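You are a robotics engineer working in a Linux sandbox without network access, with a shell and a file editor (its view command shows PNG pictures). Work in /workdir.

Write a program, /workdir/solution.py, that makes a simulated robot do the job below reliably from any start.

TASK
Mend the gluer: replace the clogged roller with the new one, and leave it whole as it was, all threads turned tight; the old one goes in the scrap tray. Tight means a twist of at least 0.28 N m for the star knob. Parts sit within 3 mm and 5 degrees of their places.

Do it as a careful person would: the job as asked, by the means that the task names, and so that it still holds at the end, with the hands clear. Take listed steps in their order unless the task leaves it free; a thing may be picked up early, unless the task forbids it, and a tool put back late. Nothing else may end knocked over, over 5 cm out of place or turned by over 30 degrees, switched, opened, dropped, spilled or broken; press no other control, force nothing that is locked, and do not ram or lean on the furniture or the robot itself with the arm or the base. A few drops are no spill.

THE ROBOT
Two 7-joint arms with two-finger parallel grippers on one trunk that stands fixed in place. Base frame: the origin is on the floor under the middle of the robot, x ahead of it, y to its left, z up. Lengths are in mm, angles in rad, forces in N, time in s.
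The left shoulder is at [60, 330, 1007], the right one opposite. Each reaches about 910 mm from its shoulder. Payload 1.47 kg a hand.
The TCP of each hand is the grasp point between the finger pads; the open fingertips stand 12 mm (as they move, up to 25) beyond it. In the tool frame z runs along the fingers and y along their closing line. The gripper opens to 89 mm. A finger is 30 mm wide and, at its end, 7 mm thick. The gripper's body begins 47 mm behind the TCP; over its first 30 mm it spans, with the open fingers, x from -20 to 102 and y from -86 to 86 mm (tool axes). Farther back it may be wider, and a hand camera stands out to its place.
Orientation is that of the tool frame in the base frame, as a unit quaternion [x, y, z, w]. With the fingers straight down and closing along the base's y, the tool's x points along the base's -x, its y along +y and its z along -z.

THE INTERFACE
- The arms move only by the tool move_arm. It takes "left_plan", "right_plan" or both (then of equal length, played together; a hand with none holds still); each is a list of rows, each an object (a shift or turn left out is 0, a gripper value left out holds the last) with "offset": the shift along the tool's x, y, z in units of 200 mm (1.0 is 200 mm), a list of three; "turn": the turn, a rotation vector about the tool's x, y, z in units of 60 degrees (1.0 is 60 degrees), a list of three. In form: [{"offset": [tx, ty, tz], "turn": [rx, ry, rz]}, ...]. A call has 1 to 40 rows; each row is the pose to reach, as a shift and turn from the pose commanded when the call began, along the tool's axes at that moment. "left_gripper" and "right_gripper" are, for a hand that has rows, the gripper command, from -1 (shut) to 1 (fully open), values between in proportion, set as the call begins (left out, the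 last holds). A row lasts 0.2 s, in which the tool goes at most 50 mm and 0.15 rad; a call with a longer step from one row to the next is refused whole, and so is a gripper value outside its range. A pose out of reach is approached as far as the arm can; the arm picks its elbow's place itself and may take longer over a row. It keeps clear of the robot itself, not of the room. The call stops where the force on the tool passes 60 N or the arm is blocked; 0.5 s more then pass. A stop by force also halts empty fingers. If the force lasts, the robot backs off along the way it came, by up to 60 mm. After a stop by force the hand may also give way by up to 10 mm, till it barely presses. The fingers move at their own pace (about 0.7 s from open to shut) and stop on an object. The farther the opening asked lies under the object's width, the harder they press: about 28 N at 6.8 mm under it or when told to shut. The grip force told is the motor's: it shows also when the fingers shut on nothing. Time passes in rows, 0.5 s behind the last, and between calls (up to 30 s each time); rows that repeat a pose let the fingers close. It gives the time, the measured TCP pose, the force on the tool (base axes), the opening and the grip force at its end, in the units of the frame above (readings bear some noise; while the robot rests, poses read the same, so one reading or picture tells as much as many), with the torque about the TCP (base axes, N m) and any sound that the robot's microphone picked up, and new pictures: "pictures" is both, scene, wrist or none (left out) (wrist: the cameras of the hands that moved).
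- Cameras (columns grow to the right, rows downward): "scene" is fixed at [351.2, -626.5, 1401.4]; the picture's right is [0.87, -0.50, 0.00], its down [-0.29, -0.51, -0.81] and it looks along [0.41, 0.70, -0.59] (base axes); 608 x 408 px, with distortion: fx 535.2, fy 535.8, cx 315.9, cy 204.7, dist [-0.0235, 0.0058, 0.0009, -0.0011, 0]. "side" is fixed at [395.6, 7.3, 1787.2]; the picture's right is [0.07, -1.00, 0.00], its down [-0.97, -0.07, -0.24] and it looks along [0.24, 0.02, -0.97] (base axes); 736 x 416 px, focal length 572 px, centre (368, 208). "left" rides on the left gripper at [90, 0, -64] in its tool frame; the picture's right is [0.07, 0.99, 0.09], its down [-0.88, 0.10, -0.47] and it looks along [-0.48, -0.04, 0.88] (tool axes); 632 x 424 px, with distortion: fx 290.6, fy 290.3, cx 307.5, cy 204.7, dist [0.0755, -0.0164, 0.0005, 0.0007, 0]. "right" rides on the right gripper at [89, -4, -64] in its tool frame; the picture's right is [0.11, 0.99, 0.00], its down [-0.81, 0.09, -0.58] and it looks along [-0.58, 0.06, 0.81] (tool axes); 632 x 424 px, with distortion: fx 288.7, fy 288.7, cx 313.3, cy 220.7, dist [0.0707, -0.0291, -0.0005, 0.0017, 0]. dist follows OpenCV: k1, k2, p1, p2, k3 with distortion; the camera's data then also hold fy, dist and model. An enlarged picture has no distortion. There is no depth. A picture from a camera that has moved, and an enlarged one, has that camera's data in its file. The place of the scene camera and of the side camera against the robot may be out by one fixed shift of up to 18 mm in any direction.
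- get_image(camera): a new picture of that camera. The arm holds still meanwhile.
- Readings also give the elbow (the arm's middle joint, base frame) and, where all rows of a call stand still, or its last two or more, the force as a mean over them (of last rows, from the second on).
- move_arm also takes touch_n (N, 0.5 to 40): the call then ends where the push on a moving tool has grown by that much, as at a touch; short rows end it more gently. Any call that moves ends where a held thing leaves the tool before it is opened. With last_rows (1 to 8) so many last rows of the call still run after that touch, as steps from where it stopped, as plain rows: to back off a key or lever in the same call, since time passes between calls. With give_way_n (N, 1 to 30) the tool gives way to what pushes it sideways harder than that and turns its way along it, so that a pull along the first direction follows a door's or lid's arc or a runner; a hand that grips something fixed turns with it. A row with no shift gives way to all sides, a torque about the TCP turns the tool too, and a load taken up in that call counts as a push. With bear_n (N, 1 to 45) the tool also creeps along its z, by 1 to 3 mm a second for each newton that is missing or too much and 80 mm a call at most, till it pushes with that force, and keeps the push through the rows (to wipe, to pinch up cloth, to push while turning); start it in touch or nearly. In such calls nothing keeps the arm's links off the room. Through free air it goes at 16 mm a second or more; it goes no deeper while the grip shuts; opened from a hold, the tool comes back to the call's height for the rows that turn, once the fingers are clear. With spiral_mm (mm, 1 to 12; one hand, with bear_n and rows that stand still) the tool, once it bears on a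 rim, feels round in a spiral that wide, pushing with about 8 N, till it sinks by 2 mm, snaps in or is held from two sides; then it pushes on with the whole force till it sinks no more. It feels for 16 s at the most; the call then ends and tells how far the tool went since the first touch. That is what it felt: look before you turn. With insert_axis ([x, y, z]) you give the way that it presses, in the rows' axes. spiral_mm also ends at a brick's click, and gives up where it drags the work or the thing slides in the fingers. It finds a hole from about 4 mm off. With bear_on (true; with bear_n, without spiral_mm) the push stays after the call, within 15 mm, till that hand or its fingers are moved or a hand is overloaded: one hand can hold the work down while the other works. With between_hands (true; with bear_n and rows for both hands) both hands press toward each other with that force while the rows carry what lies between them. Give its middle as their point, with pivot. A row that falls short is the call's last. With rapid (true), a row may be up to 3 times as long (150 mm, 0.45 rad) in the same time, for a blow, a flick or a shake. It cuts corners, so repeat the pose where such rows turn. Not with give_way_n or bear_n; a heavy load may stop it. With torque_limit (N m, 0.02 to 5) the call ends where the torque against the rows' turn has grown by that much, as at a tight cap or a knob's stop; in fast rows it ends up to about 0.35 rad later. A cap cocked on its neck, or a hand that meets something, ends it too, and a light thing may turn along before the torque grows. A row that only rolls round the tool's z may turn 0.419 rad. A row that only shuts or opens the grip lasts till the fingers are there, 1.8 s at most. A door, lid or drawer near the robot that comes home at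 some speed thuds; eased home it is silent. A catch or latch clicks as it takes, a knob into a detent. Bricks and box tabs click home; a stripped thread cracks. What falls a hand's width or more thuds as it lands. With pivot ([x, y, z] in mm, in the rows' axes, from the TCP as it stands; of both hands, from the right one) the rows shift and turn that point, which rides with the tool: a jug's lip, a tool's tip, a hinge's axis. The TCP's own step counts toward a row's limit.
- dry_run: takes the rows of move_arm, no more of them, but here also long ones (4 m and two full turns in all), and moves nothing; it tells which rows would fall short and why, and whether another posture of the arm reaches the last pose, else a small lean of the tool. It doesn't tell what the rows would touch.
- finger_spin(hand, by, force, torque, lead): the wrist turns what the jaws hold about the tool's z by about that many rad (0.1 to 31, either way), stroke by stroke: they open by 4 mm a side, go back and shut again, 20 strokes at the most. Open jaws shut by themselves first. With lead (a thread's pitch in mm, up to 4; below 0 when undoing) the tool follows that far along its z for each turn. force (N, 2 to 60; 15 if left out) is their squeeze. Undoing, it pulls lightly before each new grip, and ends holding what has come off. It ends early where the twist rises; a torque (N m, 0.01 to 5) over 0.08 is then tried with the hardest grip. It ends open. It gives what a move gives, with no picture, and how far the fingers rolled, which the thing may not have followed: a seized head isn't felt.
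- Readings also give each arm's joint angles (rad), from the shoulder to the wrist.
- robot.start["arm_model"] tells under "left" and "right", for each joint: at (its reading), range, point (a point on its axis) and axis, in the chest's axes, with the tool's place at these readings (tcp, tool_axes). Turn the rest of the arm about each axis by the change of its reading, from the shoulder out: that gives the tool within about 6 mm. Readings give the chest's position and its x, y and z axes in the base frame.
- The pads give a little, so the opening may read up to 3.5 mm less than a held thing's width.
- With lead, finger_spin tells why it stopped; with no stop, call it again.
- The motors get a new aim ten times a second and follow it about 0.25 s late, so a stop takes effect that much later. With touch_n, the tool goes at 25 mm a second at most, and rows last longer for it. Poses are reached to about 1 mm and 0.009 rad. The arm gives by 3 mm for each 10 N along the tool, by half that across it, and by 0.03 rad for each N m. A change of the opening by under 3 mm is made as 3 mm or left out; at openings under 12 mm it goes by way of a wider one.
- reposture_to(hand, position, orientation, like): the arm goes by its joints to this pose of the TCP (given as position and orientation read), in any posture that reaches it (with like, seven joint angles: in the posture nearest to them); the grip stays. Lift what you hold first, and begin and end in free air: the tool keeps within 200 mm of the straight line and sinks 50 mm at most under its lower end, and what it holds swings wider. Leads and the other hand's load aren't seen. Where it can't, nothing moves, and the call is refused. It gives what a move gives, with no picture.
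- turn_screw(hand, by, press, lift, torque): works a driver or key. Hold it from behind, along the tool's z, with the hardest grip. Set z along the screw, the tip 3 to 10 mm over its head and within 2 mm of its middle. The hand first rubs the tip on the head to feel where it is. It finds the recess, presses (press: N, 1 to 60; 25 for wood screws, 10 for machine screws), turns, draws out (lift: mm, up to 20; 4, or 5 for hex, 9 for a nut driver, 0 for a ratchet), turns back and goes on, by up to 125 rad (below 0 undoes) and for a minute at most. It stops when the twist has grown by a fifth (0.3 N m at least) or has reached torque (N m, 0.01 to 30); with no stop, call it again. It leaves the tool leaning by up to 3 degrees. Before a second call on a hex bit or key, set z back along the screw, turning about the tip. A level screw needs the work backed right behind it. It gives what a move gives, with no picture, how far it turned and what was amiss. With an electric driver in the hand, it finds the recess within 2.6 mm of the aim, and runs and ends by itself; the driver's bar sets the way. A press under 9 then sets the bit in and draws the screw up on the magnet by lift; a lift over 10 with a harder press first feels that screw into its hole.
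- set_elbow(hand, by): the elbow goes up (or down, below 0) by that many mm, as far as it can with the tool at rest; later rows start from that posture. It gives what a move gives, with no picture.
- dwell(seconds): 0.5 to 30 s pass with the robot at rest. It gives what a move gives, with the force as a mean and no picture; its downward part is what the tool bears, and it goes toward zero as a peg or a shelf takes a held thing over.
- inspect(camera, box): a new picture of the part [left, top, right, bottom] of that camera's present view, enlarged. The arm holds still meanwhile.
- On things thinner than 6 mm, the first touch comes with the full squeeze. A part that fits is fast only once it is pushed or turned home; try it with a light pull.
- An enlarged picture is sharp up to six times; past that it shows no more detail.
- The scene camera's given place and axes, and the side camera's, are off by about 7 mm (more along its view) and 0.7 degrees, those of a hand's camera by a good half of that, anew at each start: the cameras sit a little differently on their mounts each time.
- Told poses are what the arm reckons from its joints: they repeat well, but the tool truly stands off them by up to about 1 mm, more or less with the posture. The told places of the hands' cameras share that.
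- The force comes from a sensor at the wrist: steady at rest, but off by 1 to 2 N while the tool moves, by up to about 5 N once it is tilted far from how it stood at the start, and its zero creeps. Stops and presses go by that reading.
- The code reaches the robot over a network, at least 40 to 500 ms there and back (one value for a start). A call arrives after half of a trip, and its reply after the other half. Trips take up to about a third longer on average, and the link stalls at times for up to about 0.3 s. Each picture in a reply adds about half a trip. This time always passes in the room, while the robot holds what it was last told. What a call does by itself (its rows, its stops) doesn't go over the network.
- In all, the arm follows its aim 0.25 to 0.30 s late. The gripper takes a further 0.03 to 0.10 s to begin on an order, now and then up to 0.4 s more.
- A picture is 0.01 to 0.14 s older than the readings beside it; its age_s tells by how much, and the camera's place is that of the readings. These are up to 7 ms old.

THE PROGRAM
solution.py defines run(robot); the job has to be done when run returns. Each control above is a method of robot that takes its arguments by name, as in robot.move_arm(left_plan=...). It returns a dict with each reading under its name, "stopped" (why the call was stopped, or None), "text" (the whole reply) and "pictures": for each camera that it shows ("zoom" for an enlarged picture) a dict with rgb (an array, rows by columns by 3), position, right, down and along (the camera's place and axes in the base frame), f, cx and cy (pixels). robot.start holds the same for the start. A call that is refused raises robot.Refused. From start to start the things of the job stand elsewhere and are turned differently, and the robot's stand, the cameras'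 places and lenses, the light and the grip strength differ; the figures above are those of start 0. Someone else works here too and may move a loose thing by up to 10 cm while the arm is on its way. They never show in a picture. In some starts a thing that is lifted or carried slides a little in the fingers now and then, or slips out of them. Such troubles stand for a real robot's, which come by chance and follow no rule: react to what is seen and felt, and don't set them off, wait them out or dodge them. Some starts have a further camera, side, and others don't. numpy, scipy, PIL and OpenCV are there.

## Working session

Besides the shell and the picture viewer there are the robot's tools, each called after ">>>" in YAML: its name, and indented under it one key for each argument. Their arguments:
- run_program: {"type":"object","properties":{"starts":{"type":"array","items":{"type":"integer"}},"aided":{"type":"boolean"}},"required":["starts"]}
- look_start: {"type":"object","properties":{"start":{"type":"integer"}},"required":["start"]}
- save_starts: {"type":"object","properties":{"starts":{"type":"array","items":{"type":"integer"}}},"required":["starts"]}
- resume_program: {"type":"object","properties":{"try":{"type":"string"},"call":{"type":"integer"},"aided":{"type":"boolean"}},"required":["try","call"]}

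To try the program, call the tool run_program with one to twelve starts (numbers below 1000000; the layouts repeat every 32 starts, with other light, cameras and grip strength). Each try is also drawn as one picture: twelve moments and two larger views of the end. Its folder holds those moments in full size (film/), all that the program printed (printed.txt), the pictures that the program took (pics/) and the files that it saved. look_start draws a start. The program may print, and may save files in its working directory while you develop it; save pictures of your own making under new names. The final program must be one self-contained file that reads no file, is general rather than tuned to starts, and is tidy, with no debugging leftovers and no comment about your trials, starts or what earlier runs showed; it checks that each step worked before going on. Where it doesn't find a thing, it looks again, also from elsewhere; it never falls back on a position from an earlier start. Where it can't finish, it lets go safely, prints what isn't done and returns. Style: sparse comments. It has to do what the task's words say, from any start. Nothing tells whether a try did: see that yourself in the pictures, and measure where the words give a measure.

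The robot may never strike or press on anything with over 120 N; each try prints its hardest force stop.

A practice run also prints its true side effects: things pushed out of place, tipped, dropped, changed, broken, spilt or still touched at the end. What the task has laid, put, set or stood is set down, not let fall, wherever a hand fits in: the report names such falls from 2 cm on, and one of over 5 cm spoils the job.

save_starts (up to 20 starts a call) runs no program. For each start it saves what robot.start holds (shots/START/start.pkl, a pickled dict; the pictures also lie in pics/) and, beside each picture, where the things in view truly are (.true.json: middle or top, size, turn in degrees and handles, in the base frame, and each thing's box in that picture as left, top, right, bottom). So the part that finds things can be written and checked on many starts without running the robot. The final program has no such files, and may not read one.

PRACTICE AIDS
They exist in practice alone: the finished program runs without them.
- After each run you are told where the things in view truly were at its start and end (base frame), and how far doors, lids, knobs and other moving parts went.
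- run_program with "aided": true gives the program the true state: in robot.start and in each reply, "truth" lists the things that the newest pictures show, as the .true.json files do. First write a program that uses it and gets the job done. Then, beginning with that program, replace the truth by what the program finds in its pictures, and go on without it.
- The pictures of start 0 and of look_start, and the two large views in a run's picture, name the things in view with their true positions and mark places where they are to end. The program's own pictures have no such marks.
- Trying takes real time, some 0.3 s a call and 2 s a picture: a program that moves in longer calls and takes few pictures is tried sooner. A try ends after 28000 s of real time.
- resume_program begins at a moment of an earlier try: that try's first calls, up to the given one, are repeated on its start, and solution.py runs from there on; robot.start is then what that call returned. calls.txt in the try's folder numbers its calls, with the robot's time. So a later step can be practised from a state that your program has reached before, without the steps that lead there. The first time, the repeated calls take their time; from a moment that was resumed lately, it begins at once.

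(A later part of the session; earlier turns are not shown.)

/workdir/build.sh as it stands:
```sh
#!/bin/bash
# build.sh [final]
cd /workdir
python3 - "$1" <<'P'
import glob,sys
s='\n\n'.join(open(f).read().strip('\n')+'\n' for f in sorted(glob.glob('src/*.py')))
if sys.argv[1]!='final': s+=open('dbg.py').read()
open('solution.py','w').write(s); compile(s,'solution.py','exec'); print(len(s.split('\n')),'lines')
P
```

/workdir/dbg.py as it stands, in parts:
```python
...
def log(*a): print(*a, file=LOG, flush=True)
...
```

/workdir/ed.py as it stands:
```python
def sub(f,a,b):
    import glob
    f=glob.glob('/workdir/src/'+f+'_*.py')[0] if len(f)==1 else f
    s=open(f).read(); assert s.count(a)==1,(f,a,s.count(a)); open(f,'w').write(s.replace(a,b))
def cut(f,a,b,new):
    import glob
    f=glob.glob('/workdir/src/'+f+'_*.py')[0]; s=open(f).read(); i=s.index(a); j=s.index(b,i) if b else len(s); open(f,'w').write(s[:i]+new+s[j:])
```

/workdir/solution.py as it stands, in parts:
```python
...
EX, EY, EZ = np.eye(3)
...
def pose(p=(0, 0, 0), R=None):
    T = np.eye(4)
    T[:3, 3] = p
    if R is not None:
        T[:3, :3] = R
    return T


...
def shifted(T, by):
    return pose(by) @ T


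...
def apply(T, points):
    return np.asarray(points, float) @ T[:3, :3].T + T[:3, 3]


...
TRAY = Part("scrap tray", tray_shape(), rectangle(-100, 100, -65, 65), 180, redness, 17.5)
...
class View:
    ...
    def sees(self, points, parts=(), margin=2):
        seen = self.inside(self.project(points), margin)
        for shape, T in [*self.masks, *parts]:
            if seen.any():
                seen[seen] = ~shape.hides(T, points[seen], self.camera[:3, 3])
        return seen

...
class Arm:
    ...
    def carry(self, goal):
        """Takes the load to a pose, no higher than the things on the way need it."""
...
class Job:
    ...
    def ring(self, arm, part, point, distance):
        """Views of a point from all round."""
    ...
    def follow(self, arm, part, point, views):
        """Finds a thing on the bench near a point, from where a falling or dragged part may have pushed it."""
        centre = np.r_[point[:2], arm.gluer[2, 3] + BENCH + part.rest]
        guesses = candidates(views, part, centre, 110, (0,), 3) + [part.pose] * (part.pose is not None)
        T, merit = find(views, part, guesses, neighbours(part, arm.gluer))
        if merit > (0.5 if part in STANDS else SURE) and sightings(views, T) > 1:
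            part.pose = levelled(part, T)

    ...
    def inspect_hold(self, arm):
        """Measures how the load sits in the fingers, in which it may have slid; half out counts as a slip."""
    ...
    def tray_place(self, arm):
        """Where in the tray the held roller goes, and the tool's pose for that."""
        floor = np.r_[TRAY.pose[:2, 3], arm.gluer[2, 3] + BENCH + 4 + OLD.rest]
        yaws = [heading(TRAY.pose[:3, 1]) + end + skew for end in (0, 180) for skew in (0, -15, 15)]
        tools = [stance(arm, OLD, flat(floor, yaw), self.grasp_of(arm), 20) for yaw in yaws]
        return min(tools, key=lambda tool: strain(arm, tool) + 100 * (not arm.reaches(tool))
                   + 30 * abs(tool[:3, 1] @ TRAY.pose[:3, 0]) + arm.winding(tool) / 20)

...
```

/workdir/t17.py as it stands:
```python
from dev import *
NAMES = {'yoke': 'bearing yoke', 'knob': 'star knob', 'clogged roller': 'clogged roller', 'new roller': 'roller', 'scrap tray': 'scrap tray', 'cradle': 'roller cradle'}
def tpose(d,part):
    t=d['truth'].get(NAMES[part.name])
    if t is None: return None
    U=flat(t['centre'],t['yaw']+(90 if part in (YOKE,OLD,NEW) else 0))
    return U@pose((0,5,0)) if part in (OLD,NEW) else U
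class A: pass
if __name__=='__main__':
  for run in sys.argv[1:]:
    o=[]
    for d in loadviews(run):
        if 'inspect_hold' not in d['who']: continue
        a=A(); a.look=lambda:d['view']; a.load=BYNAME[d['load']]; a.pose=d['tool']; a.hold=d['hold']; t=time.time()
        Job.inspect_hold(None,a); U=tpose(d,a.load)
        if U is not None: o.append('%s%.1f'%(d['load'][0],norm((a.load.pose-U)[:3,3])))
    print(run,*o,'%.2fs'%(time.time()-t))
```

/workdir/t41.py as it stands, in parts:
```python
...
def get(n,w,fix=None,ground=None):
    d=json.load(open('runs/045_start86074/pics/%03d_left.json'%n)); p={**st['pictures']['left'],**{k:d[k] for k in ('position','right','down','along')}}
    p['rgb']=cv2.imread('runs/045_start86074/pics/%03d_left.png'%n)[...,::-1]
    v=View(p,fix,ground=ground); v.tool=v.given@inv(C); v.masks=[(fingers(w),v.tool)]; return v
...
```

```bash
cd /workdir && sed -n 268,450p src/g_job.py; cat dbg.py; cat t41.py
```

```text
    def has_moved(self, arm, part):
        """Whether the place of a part is in sight and the part is no longer there."""
        view, others = arm.look(), neighbours(part, arm.gluer)
        if view.sees(apply(part.pose, part.body), others).mean() < 0.3:
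            return False
        seen, merit = refine([view], part, part.pose, others)
        return merit <= 0.4 or apart(part.pose, seen, part) >= 8

    def follow(self, arm, part, point, views):
        """Finds a thing on the bench near a point, from where a falling or dragged part may have pushed it."""
        centre = np.r_[point[:2], arm.gluer[2, 3] + BENCH + part.rest]
        guesses = candidates(views, part, centre, 110, (0,), 3) + [part.pose] * (part.pose is not None)
        T, merit = find(views, part, guesses, neighbours(part, arm.gluer))
        if merit > (0.5 if part in STANDS else SURE) and sightings(views, part, T) > 1:
            part.pose = levelled(part, T)

    def may_lie(self, T):
        """Whether a part could rest there within reach; this rules out the floor and the leaflet's pictures."""
        x, _, z = apply(inv(self.bench.gluer), T[:3, 3])
        return (x > -145 and BENCH - 5 < z < (45 if x < 150 else BENCH + 50)
                and any(norm((T[:3, 3] - arm.shoulder)[:2]) < 850 for arm in self.arms))

    def identify(self, arm, part, views, centre):
        """The pose of a part that these views show near a point, or None; doubtful finds are looked at closely."""
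        others, best = neighbours(part, arm.gluer), (None, SURE + 0.04)
        guesses = list(filter(self.may_lie, candidates(views, part, centre, 290, range(10, 111, 20), 30)))
        for _ in range(4):
            T, merit = find(views, part, guesses[:5], others)
            if merit < 0.35:
                break
            guesses = [U for U in guesses if norm((U - T)[:2, 3]) > 45]
            close = views
            if merit < GOOD or part is KNOB or sightings(views, part, T) < 2:
                close = self.ring(arm, part, T[:3, 3], 110)
                close += views * (len(close) < 3)
                again = candidates(close, part, T[:3, 3], 40, (-24, -12, 0, 12), 2)
                T, merit = find(close, part, [T, *again], others)
            if merit > best[1] and self.may_lie(T) and sightings(close, part, T) > 1:
                best = levelled(part, T), merit
            if best[1] > 0.72:
                break
        return best[0]

    def search(self, arm, part):
        """Looks for a part from high up, first where it was and then along the bench; returns the views of it."""
        x, y, _ = apply(inv(arm.gluer), part.pose[:3, 3])
        for aside in sorted(np.arange(-630 + (y + 630) % 250, 600, 250), key=lambda aside: abs(aside - y)):
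            centre = apply(arm.gluer, (np.clip(x, -20, 50), aside, BENCH))
            views = self.ring(arm, part, centre, 220)
            if not views:
                continue
            for stand in STANDS:
                if stand is not part and lies_near(stand, centre, 300):
                    self.follow(arm, stand, stand.pose[:3, 3], views)
            T = self.identify(arm, part, views, centre)
            if T is not None:
                part.pose = T
                for other in (YOKE, *ROLLERS):
                    loose = other is not part and not lies_near(other, arm.gluer[:3, 3], 30)
                    if loose and lies_near(other, T[:3, 3], 150):
                        self.follow(arm, other, other.pose[:3, 3], views)
                return views
        raise Trouble(f"the {part.name} is not in sight")

    def inspect_hold(self, arm):
        """Measures how the load sits in the fingers; half out counts as a slip."""
        view, part = arm.look(), arm.load
        near = copy.copy(view)
        near.masks = view.masks[:1]
        hold, share = find_hold(near, part, arm.pose, arm.hold)
        if share < 0.33:
            arm.load = None
            raise Slipped(arm, part)
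        if share > 0.5:
            arm.hold = hold
        part.pose = arm.pose @ arm.hold
        view.masks = near.masks + [(part.envelope, part.pose)]
        return view

    # ------------------------------------------------------------ taking and setting down

    def close_on(self, arm, part, aside, slack):
        widths = (HUB, 40, 43) if is_toppled(part) else (part.width, {KNOB: 44, YOKE: 14}.get(part, part.width))
        arm.shut()
        if all(abs(arm.width - width) > slack for width in widths):
            arm.release(part.width + 18)
            return False
        arm.take(part, pose(aside * EY) @ inv(arm.pose) @ part.pose)
        return True

    def drag(self, arm, part):
        """Draws a part out of a place where it can't be gripped, with the shut fingertips resting on it."""
        middle = apply(part.pose, STUD * (part is YOKE))
        tools = [arm.vantage(middle, 180 + roll, fingertip(0)) for roll in by_size(90, 30)]
        tools = [T @ pose(15 * np.clip(5 * T[2, 0], -1, 1) * EX) for T in tools if arm.reaches(T)]
        if not tools:
            raise Trouble(f"the {part.name} is out of reach")
        tool = min(tools, key=lambda T: clash(arm, part, [shifted(T, 15 * EZ)], 0)[0])
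        self.use(arm).travel(shifted(tool, 50 * EZ), 0)
        arm.lower(tool, 3)
        if arm.stopped:
            arm.play([arm.aim] * 4 + arm.path(arm.aim, shifted(arm.aim, way_out(arm, part)), 2.5), bear_n=5)
            arm.aim = arm.pose
        arm.rise(45)
        self.search(arm, part)

    def pick(self, arm, part, goals):
        """Takes a loose part, if it can in a grasp that suits the goals; tells whether the part was within reach."""
        failed = []
        for attempt in range(16):
            choice = best_grasp(arm, part, goals, failed)
            if choice is None:
                return False
            tool, aside = choice
            if clash(arm, part, [tool])[0] > 12 + 4 * attempt or attempt % 6 == 5:
                self.drag(arm, part)
                continue
            planned, back = part.pose, unit(EZ - tool[2, 1] * tool[:3, 1])
            self.use(arm).travel(shifted(tool, 55 * back), part.width + 16)
            if not self.spot(arm, part, [arm.look()]):
                self.search(arm, part)
            if apart(planned, part.pose, part) > 5:
                continue
            tool = part.pose @ inv(planned) @ tool
            self.use(arm).travel(shifted(tool, 38 * back), part.width + 16)
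            if arm.off(shifted(tool, 38 * back)) < 4 and arm.lower(tool, 4, 2.5) < 4.5:
                slack = min(1.8 + 0.3 * len(failed), 3.5)
                if not self.has_moved(arm, part) and self.close_on(arm, part, aside, slack):
                    return True
            failed.append(tool)
            arm.move(shifted(arm.aim, 45 * back), step=12)
            if len(failed) % 3 == 2:
                self.search(arm, part)
        raise Trouble(f"the {part.name} could not be taken")

    def serves(self, arm, goal):
        """Whether the present grasp can bring the load into this seat."""
        grasp = self.grasp_of(arm)
        return (arm.stretch(stance(arm, arm.load, goal, grasp)) < 636 and abs(arm.width - arm.load.width) < 7
                and abs(apply(grasp, 13 * EZ)[1]) < 33)

    def fetch(self, arm, part, goals=()):
        """Takes a part upright in a grasp that suits the goals, if need be by way of the bench or the other hand."""
        def suits(T):
            return any(cost < REGRASP for cost, _ in grasps(arm, part, T, goals))

        for _ in range(9):
            if part is KNOB and norm((inv(arm.gluer @ KNOB_SEAT) @ part.pose)[:3, 3] * (1, 1, 0.2)) < 4:
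                return self.unscrew()
            taker = next((taker for taker in (arm, self.other(arm), arm)
                          if self.pick(taker, part, goals if taker is arm else ())), None)
            if taker is None:
                self.drag(self.nearest(part.pose[:3, 3]), part)
                continue
            toppled = is_toppled(part)
            if taker is arm and not toppled and all(self.serves(arm, goal) for goal in goals):
                return
            self.park(taker, suits, near=None if taker is arm else arm.shoulder)
            if toppled:
                self.search(taker, part)
        raise Trouble(f"the {part.name} could not be taken the right way round")

    def is_down(self, arm, place, slack):
        """Whether the load has come down to this place; if it seems not, looks whether it has slid."""
        if arm.load.pose[2, 3] - place[2, 3] > slack:
            self.inspect_hold(arm)
        return arm.load.pose[2, 3] - place[2, 3] <= slack

    def set_down(self, arm, tool):
        """Lowers the load till it touches and lets go, unless it touches at the wrong height."""
        place = tool @ arm.hold
        arm.carry(shifted(tool, 40 * EZ))
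        arm.lower(shifted(tool, 7 * EZ), 4, 4)
        if not arm.stopped:
            arm.lower(shifted(tool, -9 * EZ), 3, 1)
        if arm.stopped and self.is_down(arm, place, 5 + between(tool[:3, 2], -EZ) / 8):
            arm.release(arm.load.width + 16)
            arm.rise(55)
            return True
        arm.rise(45)
        return False



# ================= debug layer (development only)
import sys, time, pickle, traceback
np.set_printoptions(precision=1, suppress=True, linewidth=220)
LOG = open('log.txt', 'w'); S = dict(n=0, truth={}, job=None, t=0, views=[])
def log(*a): print(*a, file=LOG, flush=True)
def callers():
    f = sys._getframe(2); names = []
    while f and len(names) < 9:
        n = f.f_code.co_name
        if n not in names and n not in ('<lambda>', 'action', 'persist', 'wrapper', 'run', '_run', '<module>', '<genexpr>', '<listcomp>', 'play', 'still', 'move'): names.append(n)
        if n in ('run', '_run'): break
        f = f.f_back
    return '<'.join(names[:3])
def rel(arm, T):
    if arm.gluer is None: return T[:3, 3]
    return (inv(arm.gluer) @ T)[:3, 3]
_read = Arm.read
def read(self, reply):
    r = _read(self, reply)
    if 'text' in reply and hasattr(self, 'aim'):
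        S['n'] += 1; S['t'] = reply['time']
        extra = [l for l in reply['text'].split('\n') if l and not l.startswith(('left_', 'right_', 'chest', 'time', 'left joints', 'right joints'))]
        log('%3d %6.1f %s %-36s' % (S['n'], reply['time'], self.side[0], callers()), rel(self, self.pose), 'r%.0f l%.0f s%.0f q' % (self.roll(self.pose), between(self.pose[:3, 2], -EZ), self.stretch(self.pose)), ' '.join('%.1f' % q for q in reply[self.side + '_joint angles']),
            'w', self.width, 'f', self.force, 'tq %.2f %.2f %.2f' % tuple(self.torque), *[e.replace('the force on the tool changed by as much as','touch').replace(' hand)',')')[:150] for e in extra])
    for t in reply.get('truth', []) or []:
        if 'centre' in t: S['truth'][t['name']] = (S['n'], t)
    return r
Arm.read = read
NAMES = {'yoke': 'bearing yoke', 'knob': 'star knob', 'clogged roller': 'clogged roller', 'new roller': 'roller', 'scrap tray': 'scrap tray', 'cradle': 'roller cradle'}
def versus(part):
    if part.pose is None: return ''
    own = 'at %s yaw %.1f tilt %.1f' % (part.pose[:3, 3], heading(part.pose[:3, 0]), between(part.pose[:3, 2], EZ))
    if NAMES[part.name] not in S['truth']: return own
    n, t = S['truth'][NAMES[part.name]]
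    U = flat(t['centre'], t['yaw'] + (90 if part in (YOKE, OLD, NEW) else 0))
    if part in (OLD, NEW): U = U @ pose((0, 5, 0))
    return own + ' ERR %s %.1f (tilt %s age %d)' % (part.pose[:3, 3] - U[:3, 3], wrap(heading(part.pose[:3, 0]) - heading(U[:3, 0]), 360 if part in (OLD, NEW) else part.period), t['tilt'], S['n'] - n)
def noted(f, skip):
    def g(*a, **k):
        r = f(*a, **k)
        if sys._getframe(1).f_code.co_name not in skip and sys._getframe(2).f_code.co_name not in skip: S.setdefault('shares', []).append(round(float(r[1]), 2))
        return r
    return g
fit, refine, best_fit = noted(fit, ['refine']), noted(refine, ['best_fit']), noted(best_fit, [])
_bg = best_grasp
def best_grasp(arm, part, *a):  
    t = time.process_time(); r = _bg(arm, part, *a)
    log('      >> grasp', part.name, r and ((inv(part.pose) @ r[0])[:3, 3], 'rel %.0f lean %.0f aside %d clash %.0f strain %.0f' % (between(r[0][:3, 2], -part.pose[:3, 2]), between(r[0][:3, 2], -EZ), r[1], clash(arm, part, [r[0]])[0], strain(arm, r[0]))), 'cpu %.1f' % (time.process_time() - t)); return r
def traced(name, show):
    f = getattr(Job, name)
    def wrapper(self, *a, **k):
        S['job'] = self; n0 = len(S.setdefault('shares', [])); t = time.process_time()
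        part = next((x for x in a if isinstance(x, Part)), None) or next((x.load for x in a if isinstance(x, Arm)), None)
        r = f(self, *a, **k)
        log('      >>', name, part.name if part else '', show(self, a, r, part), S['shares'][n0:][-14:], 'cpu %.1f' % (time.process_time() - t))
        return r
    setattr(Job, name, wrapper)
traced('spot', lambda j, a, r, p: '%s %s' % (r, versus(p)))
traced('search', lambda j, a, r, p: '%s G %s' % (versus(p), rel(a[0], p.pose)))
traced('inspect_hold', lambda j, a, r, p: 'hold %s %s' % (a[0].hold[:3, 3], versus(p)))
traced('follow', lambda j, a, r, p: versus(p))
traced('pick', lambda j, a, r, p: r)
traced('drag', lambda j, a, r, p: '')
traced('calibrate', lambda j, a, r, p: 'G %s %.1f fix %s %s' % (a[0].gluer[:3, 3], heading(a[0].gluer[:3, 0]), a[0].fix[:3, 3], rotvec(a[0].fix[:3, :3])))
_fp = free_place
def free_place(arm, bench, part, grasp, *a):
    t = time.process_time(); r = _fp(arm, bench, part, grasp, *a)
    log('      >> place', part.name, None if r is None else (rel(arm, r), bench.clearance(apply(r, footprint(part, grasp)))), 'cpu %.1f' % (time.process_time() - t)); return r
traced('turn_knob', lambda j, a, r, p: 'by %.1f knob %s twist %.2f' % (a[0], np.round(rel(j.main, KNOB.pose), 2).tolist(), j.twist()))
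_look = Arm.look
def look(self):
    v = _look(self)
    S['views'].append(dict(n=S['n'], who=callers(), side=self.side, given=v.given, fix=v.fix, focal=v.focal, centre=v.centre, dist=v.dist, jpg=cv2.imencode('.png', v.rgb.astype(np.uint8))[1], tool=self.pose, w=self.width, G=self.gluer,
                           load=self.load.name if self.load else None, hold=self.hold, poses={p.name: p.pose for p in PARTS}, truth={k: t for k, (n, t) in S['truth'].items() if n == S['n']}))
    return v
Arm.look = look
import os
STEPS = ['prepare', 'knob_off', 'yoke_off', 'scrap_old_roller', 'fit_new_roller', 'yoke_on', 'knob_on', 'check']
ALL = PARTS; STATES = {}
def checkpoint(name):
    f = getattr(Job, name)
    def wrapper(self):
        if S.get('resume'):
            if S['resume'][0] != name: return
            n, job, arms, poses = S.pop('resume')[1]; S['n'] = n
            for arm, d in zip(self.arms, arms): arm.__dict__.update(d); arm.bench = job['bench']; _read(arm, arm.robot.start); arm.aim = arm.pose; arm.stopped = None
            self.__dict__.update(job); self.main = getattr(self, job['main'])
            for p, T in zip(ALL, poses): p.pose = T
        if self.main is not None:
            STATES[name] = (S['t'], copy.deepcopy((S['n'], {**{k: v for k, v in self.__dict__.items() if k not in ('left', 'right', 'arms', 'robot')}, 'main': self.main.side}, [{k: v for k, v in a.__dict__.items() if k not in ('robot', 'bench')} for a in self.arms], [p.pose for p in ALL])))
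            STATES[name][1][1]['bench'] = STATES[name][1][1]['bench'].__dict__
            pickle.dump(STATES, open('states.pkl', 'wb'))
        log('=====', name, 'after call', S['n']); S['step'] = name
        try: return f(self)
        except Exception: log(traceback.format_exc()); raise
    setattr(Job, name, wrapper)
for _n in STEPS: checkpoint(_n)
_run = run
def run(robot):
    t = time.time()
    try:
        if robot.start['time'] > 1:
            st = pickle.load(open('/workdir/runs/' + open('/workdir/resume.txt').read().strip() + '/states.pkl', 'rb'))
            name = max((k for k in st if st[k][0] <= robot.start['time'] + 1), key=lambda k: st[k][0]); state = st[name][1]
            b = Bench(np.eye(4)); b.__dict__.update(state[1]['bench']); state[1]['bench'] = b
            S['resume'] = (name, state); S['t'] = robot.start['time']
        _run(robot)
    except Exception:
        log(traceback.format_exc()); print(traceback.format_exc()[-700:])
    finally:
        pickle.dump(S['views'], open('views.pkl', 'wb'))
        log('calls', S['n'], 'pictures', len(S['views']), 'sim', S['t'], 'real %.0f' % (time.time() - t))
from t17 import *
st=pickle.load(open('shots/86074/start.pkl','rb'))
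tool0=pose(st['left_position'],Rotation.from_quat(st['left_orientation']).as_matrix()); C=inv(tool0)@View(st['pictures']['left']).given
def get(n,w,fix=None,ground=None):
    d=json.load(open('runs/045_start86074/pics/%03d_left.json'%n)); p={**st['pictures']['left'],**{k:d[k] for k in ('position','right','down','along')}}
    p['rgb']=cv2.imread('runs/045_start86074/pics/%03d_left.png'%n)[...,::-1]
    v=View(p,fix,ground=ground); v.tool=v.given@inv(C); v.masks=[(fingers(w),v.tool)]; return v
views=[get(n,88.8) for n in (10,13,15,18,21)]; G=flat((661,-7,826),-6)
for lens in (False,True,True):
    x,s=fit(views,lambda x:gluer_parts(G@flat(x[:3],x[3])),(10,10,10,5),others=gluer_clutter(G),calibrate=lens); G=G@flat(x[:3],x[3])
fix=views[0].fix; g=bench_chroma(views,G); hold=inv(get(213,57).tool)@G@ROLLER_SEAT
v=get(216,41.6,fix,g); h,s=find_hold(v,OLD,v.tool,hold); print('share',s,'tip',rotvec(h[:3,:3]@hold[:3,:3].T),h[:3,3],hold[:3,3])
V=[get(n,41.6,fix,g) for n in (224,226)]
for v in V: v.masks.append((OLD.envelope,v.tool@h))
a=A(); a.gluer=G; TRAY.pose=flat((640,330,761),-80); Job.follow(None,a,TRAY,TRAY.pose[:3,3],V); print('tray',TRAY.pose[:3,3],heading(TRAY.pose[:3,0]))
Tt=flat((682,281,761),-100)
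print(refine(V,TRAY,Tt,neighbours(TRAY,G))[1],[v.sees(apply(Tt,TRAY.body)).mean() for v in V],len(TRAY.body))
c=candidates(V,TRAY,TRAY.pose[:3,3],110,(0,),3); print([(T[:3,3],heading(T[:3,0])) for T in c]); T,m=find(V,TRAY,c,neighbours(TRAY,G)); print(T[:3,3],m)
```

```bash
cd /workdir && cat src/f_arm.py
```

```text
# ---------------------------------------------------------------- the arms

DOWN = pose(R=np.diag([-1.0, 1.0, -1.0]))
WIDEST = 88.8


class Arm:
    """One arm. `aim` follows the commanded pose, from which the robot counts its rows."""

    def __init__(self, robot, side):
        self.robot, self.side = robot, side
        self.sign = 1 if side == "left" else -1
        self.shoulder = vec(*robot.start["chest position"]) + (60, 330 * self.sign, 0)
        self.fix, self.heard_crack = np.eye(4), False
        self.gluer = self.bench = self.bench_colour = self.load = self.hold = self.span = self.origin = None
        self.read(robot.start)
        self.aim = self.pose

    def read(self, reply):
        own = {key[len(self.side) + 1:]: value for key, value in reply.items() if key.startswith(self.side + "_")}
        self.pose = pose(own["position"], Rotation.from_quat(own["orientation"]).as_matrix())
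        self.force = vec(*own.get("mean force", own["ft_force"]))
        self.torque = vec(*own["wrist_torque"])
        self.width, self.stopped = own["width"], reply.get("stopped")
        return reply

    def azimuth(self, point):
        return heading(point - self.shoulder)

    def split(self, T):
        """Position, lean and yaw; the yaw is counted within the wrist's own range."""
        lean = unit(np.cross(-EZ, T[:3, 2])) * between(-EZ, T[:3, 2])
        yaw, azimuth = heading(-turn(-lean) @ T[:3, 0]), self.azimuth(T[:3, 3])
        return np.r_[T[:3, 3], lean, azimuth + self.sign * (self.sign * (yaw - azimuth) % 360)]

    def roll(self, T):
        return abs(self.split(T)[6] - self.azimuth(T[:3, 3]))

    def winding(self, T):
        return abs(self.roll(T) - self.roll(self.aim))

    def stretch(self, T):
        """The distance from the shoulder to the wrist with the tool at this pose."""
        d = self.shoulder - T[:3, 3] + 247 * T[:3, 2]
        along = d @ T[:3, 2]
        return math.hypot(norm(d - along * T[:3, 2]) - 76, along)

    def reaches(self, T):
        lean = between(T[:3, 2], -EZ)
        if lean > 63 or not 280 < self.stretch(T) < 630 or self.stretch(self.overhead(T)) > 642:
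            return False
        return abs(self.roll(T) - 180) < (158 if lean < 40 else 55)

    def overhead(self, T):
        """The same pose, raised to where the hand is well above the things on the bench."""
        _, aside, height = apply(inv(self.gluer), T[:3, 3])
        return shifted(T, max(0, np.interp(aside * self.sign, (220, 320), (85, 35)) - height) * EZ)

    def vantage(self, point, roll, distance, lean=0, aside=0):
        """A pose from which the camera looks at a point."""
        azimuth = self.azimuth(point)
        for extra in range(0, 60, 2):
            T = tilt(ray(azimuth + aside - 90), lean) @ tilt(ray(azimuth - 90), extra)
            T = shifted(T @ tilt(EZ, azimuth + self.sign * roll) @ DOWN @ pose(-distance * EZ), point)
            if self.stretch(T) < 620:
                break
        return T

    def play(self, poses, opening=None, **options):
        steps = [inv(self.aim) @ T for T in poses]
        options[self.side + "_plan"] = [
            {"offset": (T[:3, 3] / 200).tolist(), "turn": (rotvec(T[:3, :3]) / 60).tolist()} for T in steps]
        if opening is not None:
            options[self.side + "_gripper"] = float(np.clip(opening / WIDEST * 2 - 1, -1, 1))
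        reply = self.read(self.robot.move_arm(**options))
        self.aim = self.pose if self.stopped else poses[-1]
        self.heard_crack |= "crack" in reply["text"]
        if self.load:
            self.load.pose = self.pose @ self.hold
            if self.width < self.span - 7 or self.lost_hold():
                part, self.load, self.aim = self.load, None, self.pose
                raise Slipped(self, part)
        return reply

    def lost_hold(self):
        return "left the tool" in (self.stopped or "")

    def path(self, start, goal, step):
        a, b = self.split(start), self.split(goal)
        count = math.ceil(max(norm((b - a)[:3]) / step, (norm((b - a)[3:6]) + abs((b - a)[6])) / 7, 1))
        return [pose(x[:3], turn(x[3:6]) @ turn(x[6] * EZ)) @ DOWN for x in np.linspace(a, b, count + 1)[1:]]

    def move(self, goal, opening=None, step=40.0, via=()):
        """Moves through free air."""
        stops = [self.aim, *via, goal]
        poses = [T for a, b in zip(stops, stops[1:]) for T in self.path(a, b, min(step, 20) if self.load else step)]
        for i in range(0, len(poses), 24):
            self.play(poses[i:i + 24], opening)
            if self.lost_hold():
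                return self.move(goal, opening, step)
            if self.stopped:
                raise Trouble(f"the {self.side} arm was stopped on its way ({self.stopped})")
        drift = inv(self.aim) @ self.pose
        self.aim = self.aim @ nudge(np.r_[drift[:3, 3], rotvec(drift[:3, :3])] * (0.5 if self.off(goal) < 3 else 1))

    def carry(self, goal):
        """Takes the load to a pose, no higher than the things on the way need it."""
        if self.off(shifted(goal, (self.pose - goal)[2, 3] * EZ)) < 6:
            return self.move(goal)
        bench, way = self.gluer[2, 3] + BENCH, 400 * EZ
        poses = [shifted(T, (bench - T[2, 3]) * EZ) for T in [self.aim, *self.path(self.aim, goal, 18)]]
        points = np.array([apply(T, np.r_[apply(self.hold, self.load.body), hand(self.width)]) for T in poses])
        heights = np.max([bench + 45 - points[..., 2]] + [shape.exit(T, points, way, 22) * way[2] for shape, T
                                                         in neighbours(self.load, self.gluer)], axis=(0, 2))
        heights = [max(heights[max(i - 1, 0):i + 2]) for i in range(len(poses))]
        heights = [self.aim[2, 3] - bench, *heights, goal[2, 3] - bench]
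        self.move(goal, via=[shifted(T, min(max(heights[:i + 1]), max(heights[i:])) * EZ)
                             for i, T in enumerate(poses, 1)])

    def travel(self, goal, opening=None):
        if self.load:
            return self.carry(goal)
        if norm((goal - self.aim)[:2, 3]) > 30 or abs(self.split(goal)[6] - self.split(self.aim)[6]) > 20:
            for stop in (self.overhead(self.aim), self.overhead(goal)):
                if norm(stop - self.aim) > 1:
                    self.move(stop, opening if norm(stop - goal) < 1 else None)
            if self.off(stop) > 8:
                self.move(self.folded())
                self.unfold()
                self.move(stop)
        if self.off(goal) > 1.5 or opening is not None and abs(opening - self.width) > 3:
            self.move(goal, opening)

    def settle(self, goal):
        for _ in range(4):
            self.move(goal)
            if self.off(goal) < 0.6:
                return
        if self.off(goal) > 2.5:
            raise Trouble(f"the {self.side} arm does not reach its pose")

    def off(self, goal):
        error = inv(goal) @ self.pose
        return max(norm(error[:3, 3]), norm(rotvec(error[:3, :3])))

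    def lower(self, goal, touch, step=1.5):
        """Goes down to a pose or to the first touch; tells by how much it stays above the pose."""
        poses = self.path(self.aim, goal, step)
        for i in range(0, len(poses), 40):
            self.play(poses[i:i + 40], touch_n=touch)
            if self.stopped:
                break
        return self.pose[2, 3] - goal[2, 3]

    def rise(self, by):
        self.move(shifted(self.aim, by * EZ), step=12)

    def still(self, rows=3, **options):
        return self.play([self.aim] * rows, **options)

    def shut(self):
        self.still(4, opening=0)

    def take(self, part, hold):
        self.load, self.hold, self.span, self.origin = part, hold, self.width, self.pose

    def release(self, opening):
        self.load = None
        self.still(opening=opening)

    def shed(self):
        """After a slip, sets down what may still be caught in the fingers, and goes up."""
        self.shut()
        if self.width > 2:
            self.lower(shifted(self.aim, (self.gluer[2, 3] + BENCH - self.aim[2, 3]) * EZ), 3, 2.5)
            self.release(self.width + 20)
        self.move(self.overhead(self.aim))

    def look(self):
        picture = self.still(1, pictures="wrist")["pictures"][self.side]
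        load = [(self.load.envelope, self.load.pose)] if self.load else []
        return View(picture, self.fix, [(fingers(self.width), self.pose), *load], self.bench_colour)

    def folded(self, ahead=440, aside=-80):
        return flat(self.shoulder + (ahead, aside * self.sign, 23), 10 * self.sign) @ DOWN

    def unfold(self):
        """Takes the elbow-up posture that leaves all joints room."""
        goal = self.folded()
        self.read(self.robot.reposture_to(
            hand=self.side, position=goal[:3, 3].tolist(), like=[0.2, 0.1, 0, 1.7, 0, 1.5, -2.7],
            orientation=Rotation.from_matrix(goal[:3, :3]).as_quat().tolist()))
        self.aim = self.pose

    def retire(self):
        point = np.r_[self.shoulder[:2] + (520, 230 * self.sign), self.gluer[2, 3] + 140]
        self.travel(self.vantage(point, self.roll(self.aim), 0))
```

```bash
cd /workdir && cat > p.py <<'E'
from ed import sub, cut
sub('e', '''    """In how many views the middle of a part, or a good share of it, is in sight."""
    return sum(view.sees(T[None, :3, 3])[0] or view.sees(apply(T, part.body)).mean() > 0.3 for view in views)''',
'''    """In how many views the middle of a part, or a good share of it, is in sight."""
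    least = 0.15 if part is TRAY else 0.3
    return sum(view.sees(T[None, :3, 3])[0] or view.sees(apply(T, part.body)).mean() > least for view in views)''')
E
python3 p.py && ./build.sh && OMP_NUM_THREADS=1 python3 t41.py 2>&1 | tail -6
cat > ex46.py <<'E'

# force the tray fallback once on odd-numbered test (development only)
_lay = Job.lay_in_tray
def lay_once(self, arm):
    if not S.get('forced') and abs(arm.gluer[0,3]-661)>3:
        S['forced']=True; log('FORCED tray fallback')
        arm.carry(shifted(self.tray_place(arm), 48 * EZ)); self.inspect_hold(arm)
        self.follow(arm, TRAY, TRAY.pose[:3, 3], self.ring(arm, TRAY, TRAY.pose[:3, 3], 220))
        return False
    return _lay(self, arm)
Job.lay_in_tray = lay_once
E
cat ex46.py >> solution.py; python3 -m py_compile solution.py && echo ok
```

```text
1811 lines
share 0.6818181818181818 tip [ 0.04 11.38  0.03] [ 0.12 -0.19 12.31] [ 0.62  0.07 11.28]
tray [676.77 281.95 762.93] 80.67385586499401
0.8596491228070176 [np.float64(0.2019785655399835), np.float64(0.9332234130255564)] 1213
[(array([681.73, 295.9 , 762.93]), 80.0), (array([669.73, 250.9 , 762.93]), 89.99999999999999), (array([696.73, 238.9 , 762.93]), 0.0)]
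[706.23 242.02 763.68] 0.5142857142857142
ok
```

>>> run_program:
  starts: [86074,1012,1019,1027,1030]
  aided: true

```text
start 86074: the program ran to its end; ended at 1044 s after 386 calls; force stops 0; side effects: none; picture: runs/048_start86074/film.png
truly, at the start (base frame, mm): roller middle [757.0, -237.0, 772.0], turned 118.0 degrees; bearing yoke middle [661.0, -7.0, 826.0], turned -96.0 degrees; star knob middle [702.0, -12.0, 848.0], turned -96.0 degrees; clogged roller middle [639.0, -10.0, 810.0], turned -96.0 degrees; cem scrap top [682.0, 280.0, 748.0], turned -100.0 degrees
truly, at the end (base frame, mm): roller middle [640.0, -10.0, 810.0], turned -96.0 degrees; bearing yoke middle [661.0, -8.0, 826.0], turned -96.0 degrees; star knob middle [702.0, -12.0, 848.0], turned -168.0 degrees; clogged roller middle [682.0, 275.0, 769.0], turned -100.0 degrees; cem scrap top [682.0, 281.0, 748.0], turned -100.0 degrees; scrap tray middle [682.0, 281.0, 761.0], turned -100.0 degrees; roller cradle middle [741.0, -258.0, 762.0], turned -130.0 degrees
The knob is tight at 0.44 N m.
The gluer is mended.

start 1012: the program ran to its end; ended at 1057 s after 410 calls; force stops 0; side effects: none; picture: runs/048_start1012/film.png
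truly, at the start (base frame, mm): roller middle [657.0, -139.0, 775.0], turned 26.0 degrees; bearing yoke middle [604.0, 198.0, 829.0], turned -83.0 degrees; star knob middle [645.0, 203.0, 851.0], turned -83.0 degrees; clogged roller middle [583.0, 190.0, 813.0], turned -83.0 degrees; cem scrap top [543.0, 428.0, 751.0], turned -72.0 degrees; scrap tray middle [543.0, 428.0, 765.0], turned -72.0 degrees
truly, at the end (base frame, mm): roller middle [584.0, 191.0, 813.0], turned -84.0 degrees; bearing yoke middle [604.0, 198.0, 829.0], turned -84.0 degrees; star knob middle [645.0, 203.0, 851.0], turned -31.0 degrees; clogged roller middle [547.0, 424.0, 772.0], turned -71.0 degrees; cem scrap top [543.0, 429.0, 751.0], turned -72.0 degrees; scrap tray middle [543.0, 429.0, 765.0], turned -72.0 degrees; leaflet middle [864.0, 276.0, 880.0], turned -94.0 degrees
The knob is tight at 0.46 N m.
The gluer is mended.

start 1019: the program ran to its end; ended at 1409 s after 511 calls; force stops 0; side effects: none; picture: runs/048_start1019/film.png
truly, at the start (base frame, mm): roller middle [597.0, -79.0, 776.0], turned 13.0 degrees; bearing yoke middle [603.0, 185.0, 830.0], turned -85.0 degrees; star knob middle [645.0, 188.0, 853.0], turned -117.0 degrees; clogged roller middle [582.0, 178.0, 814.0], turned -85.0 degrees; cem scrap top [686.0, 448.0, 752.0], turned -81.0 degrees; roller cradle middle [613.0, -83.0, 766.0], turned -67.0 degrees
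truly, at the end (base frame, mm): roller middle [583.0, 179.0, 814.0], turned -85.0 degrees; bearing yoke middle [603.0, 185.0, 830.0], turned -85.0 degrees; star knob middle [645.0, 188.0, 852.0], turned 150.0 degrees; clogged roller middle [678.0, 438.0, 772.0], turned -85.0 degrees; cem scrap top [667.0, 441.0, 752.0], turned -85.0 degrees; scrap tray middle [667.0, 441.0, 766.0], turned -85.0 degrees
The clogged roller slipped out of the fingers.
The yoke slipped out of the fingers.
The knob is tight at 0.45 N m.
The gluer is mended.

start 1027: the program ran to its end; ended at 991 s after 367 calls; force stops 0; side effects: none; picture: runs/048_start1027/film.png
truly, at the start (base frame, mm): roller middle [744.0, -255.0, 768.0], turned -138.0 degrees; bearing yoke middle [652.0, -1.0, 818.0], turned -86.0 degrees; star knob middle [694.0, 2.0, 841.0], turned -175.0 degrees; clogged roller middle [631.0, -7.0, 802.0], turned -86.0 degrees; cem scrap top [635.0, 266.0, 740.0], turned -121.0 degrees
truly, at the end (base frame, mm): roller middle [631.0, -7.0, 802.0], turned -86.0 degrees; bearing yoke middle [652.0, -1.0, 818.0], turned -86.0 degrees; star knob middle [694.0, 2.0, 840.0], turned 12.0 degrees; clogged roller middle [632.0, 262.0, 761.0], turned -121.0 degrees; cem scrap top [635.0, 266.0, 740.0], turned -121.0 degrees; scrap tray middle [635.0, 266.0, 753.0], turned -121.0 degrees; roller cradle middle [745.0, -255.0, 754.0], turned -138.0 degrees
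The knob is tight at 0.44 N m.
The gluer is mended.

start 1030: the program ran to its end; ended at 890 s after 373 calls; force stops 0; side effects: none; picture: runs/048_start1030/film.png
truly, at the start (base frame, mm): roller middle [627.0, -195.0, 768.0], turned -170.0 degrees; bearing yoke middle [645.0, 143.0, 821.0], turned -87.0 degrees; star knob middle [687.0, 145.0, 845.0], turned 77.0 degrees; clogged roller middle [624.0, 137.0, 805.0], turned -87.0 degrees; cem scrap top [664.0, 374.0, 743.0], turned -69.0 degrees
truly, at the end (base frame, mm): roller middle [625.0, 136.0, 805.0], turned -87.0 degrees; bearing yoke middle [646.0, 142.0, 821.0], turned -88.0 degrees; star knob middle [687.0, 145.0, 843.0], turned -154.0 degrees; clogged roller middle [665.0, 368.0, 764.0], turned -69.0 degrees; cem scrap top [664.0, 374.0, 743.0], turned -69.0 degrees; scrap tray middle [664.0, 374.0, 757.0], turned -69.0 degrees; roller cradle middle [649.0, -198.0, 757.0], turned -104.0 degrees
The knob is tight at 0.51 N m.
The gluer is mended.
```

```bash
cd /workdir && for s in 86074 1012 1019 1027 1030; do echo "$s forced=$(grep -c FORCED runs/048_start$s/log.txt) thud=$(grep -c thud runs/048_start$s/log.txt)"; done; grep -n -E "FORCED|thud|left the tool" runs/048_start1019/log.txt | cut -c1-260; ./build.sh final && awk 'length>120' solution.py; grep -n -E "open\(|truth|pickle|import |#" solution.py; cp solution.py solution_049.py; rm -rf src_049; cp -r src src_049; python3 -m pyflakes solution.py 2>&1 | head
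```

```text
86074 forced=0 thud=0
1012 forced=1 thud=0
1019 forced=1 thud=0
1027 forced=1 thud=0
1030 forced=1 thud=0
203:FORCED tray fallback
240:194  483.5 l carry<lay_in_tray<lay_once           [ 39.1 261.6   7.4] r77 l0 s500 q -0.1 0.5 -0.1 1.8 0.1 0.9 -1.8 w 0.0 f [0.3 0.  0. ] tq 0.01 0.04 0.00 stopped in row 9 (left): the held thing left the tool; the commanded pose is now the measured one
431:344  973.7 l carry<insert<put_back                [ 27.2 396.    0.8] r283 l0 s518 q -0.1 0.6 -0.4 1.7 0.3 0.9 1.6 w 0.0 f [-0.1  0.3 -0.1] tq -0.04 -0.01 0.00 stopped in row 8 (left): the held thing left the tool; the commanded pose is now the measured on
1697 lines
2:import copy
3:import math
5:import cv2
6:import numpy as np
7:from scipy.spatial.transform import Rotation
9:# Lengths are in mm and angles in degrees. Poses are 4 x 4 matrices.
105:# ---------------------------------------------------------------- shapes
224:# ---------------------------------------------------------------- the gluer's parts
226:# The gluer's frame has its origin in the middle of the yoke, x toward the knob and y away from the motor.
330:# ---------------------------------------------------------------- pictures and model fitting
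493:# ---------------------------------------------------------------- finding things
720:# ---------------------------------------------------------------- the arms
919:# ---------------------------------------------------------------- grasps
974:def is_open(arm, part, tool):
1053:            if arm.reaches(T @ grasp) and is_open(arm, part, shifted(T @ grasp, 4 * EZ)):
1076:# ---------------------------------------------------------------- the job
1089:    # ------------------------------------------------------------ looking
1172:            if between(vantage[:3, 2], -EZ) < 50 and is_open(arm, part, vantage):
1266:    # ------------------------------------------------------------ taking and setting down
1438:    # ------------------------------------------------------------ the knob on its thread
1561:    # ------------------------------------------------------------ the steps
python3.13: No module named pyflakes
```

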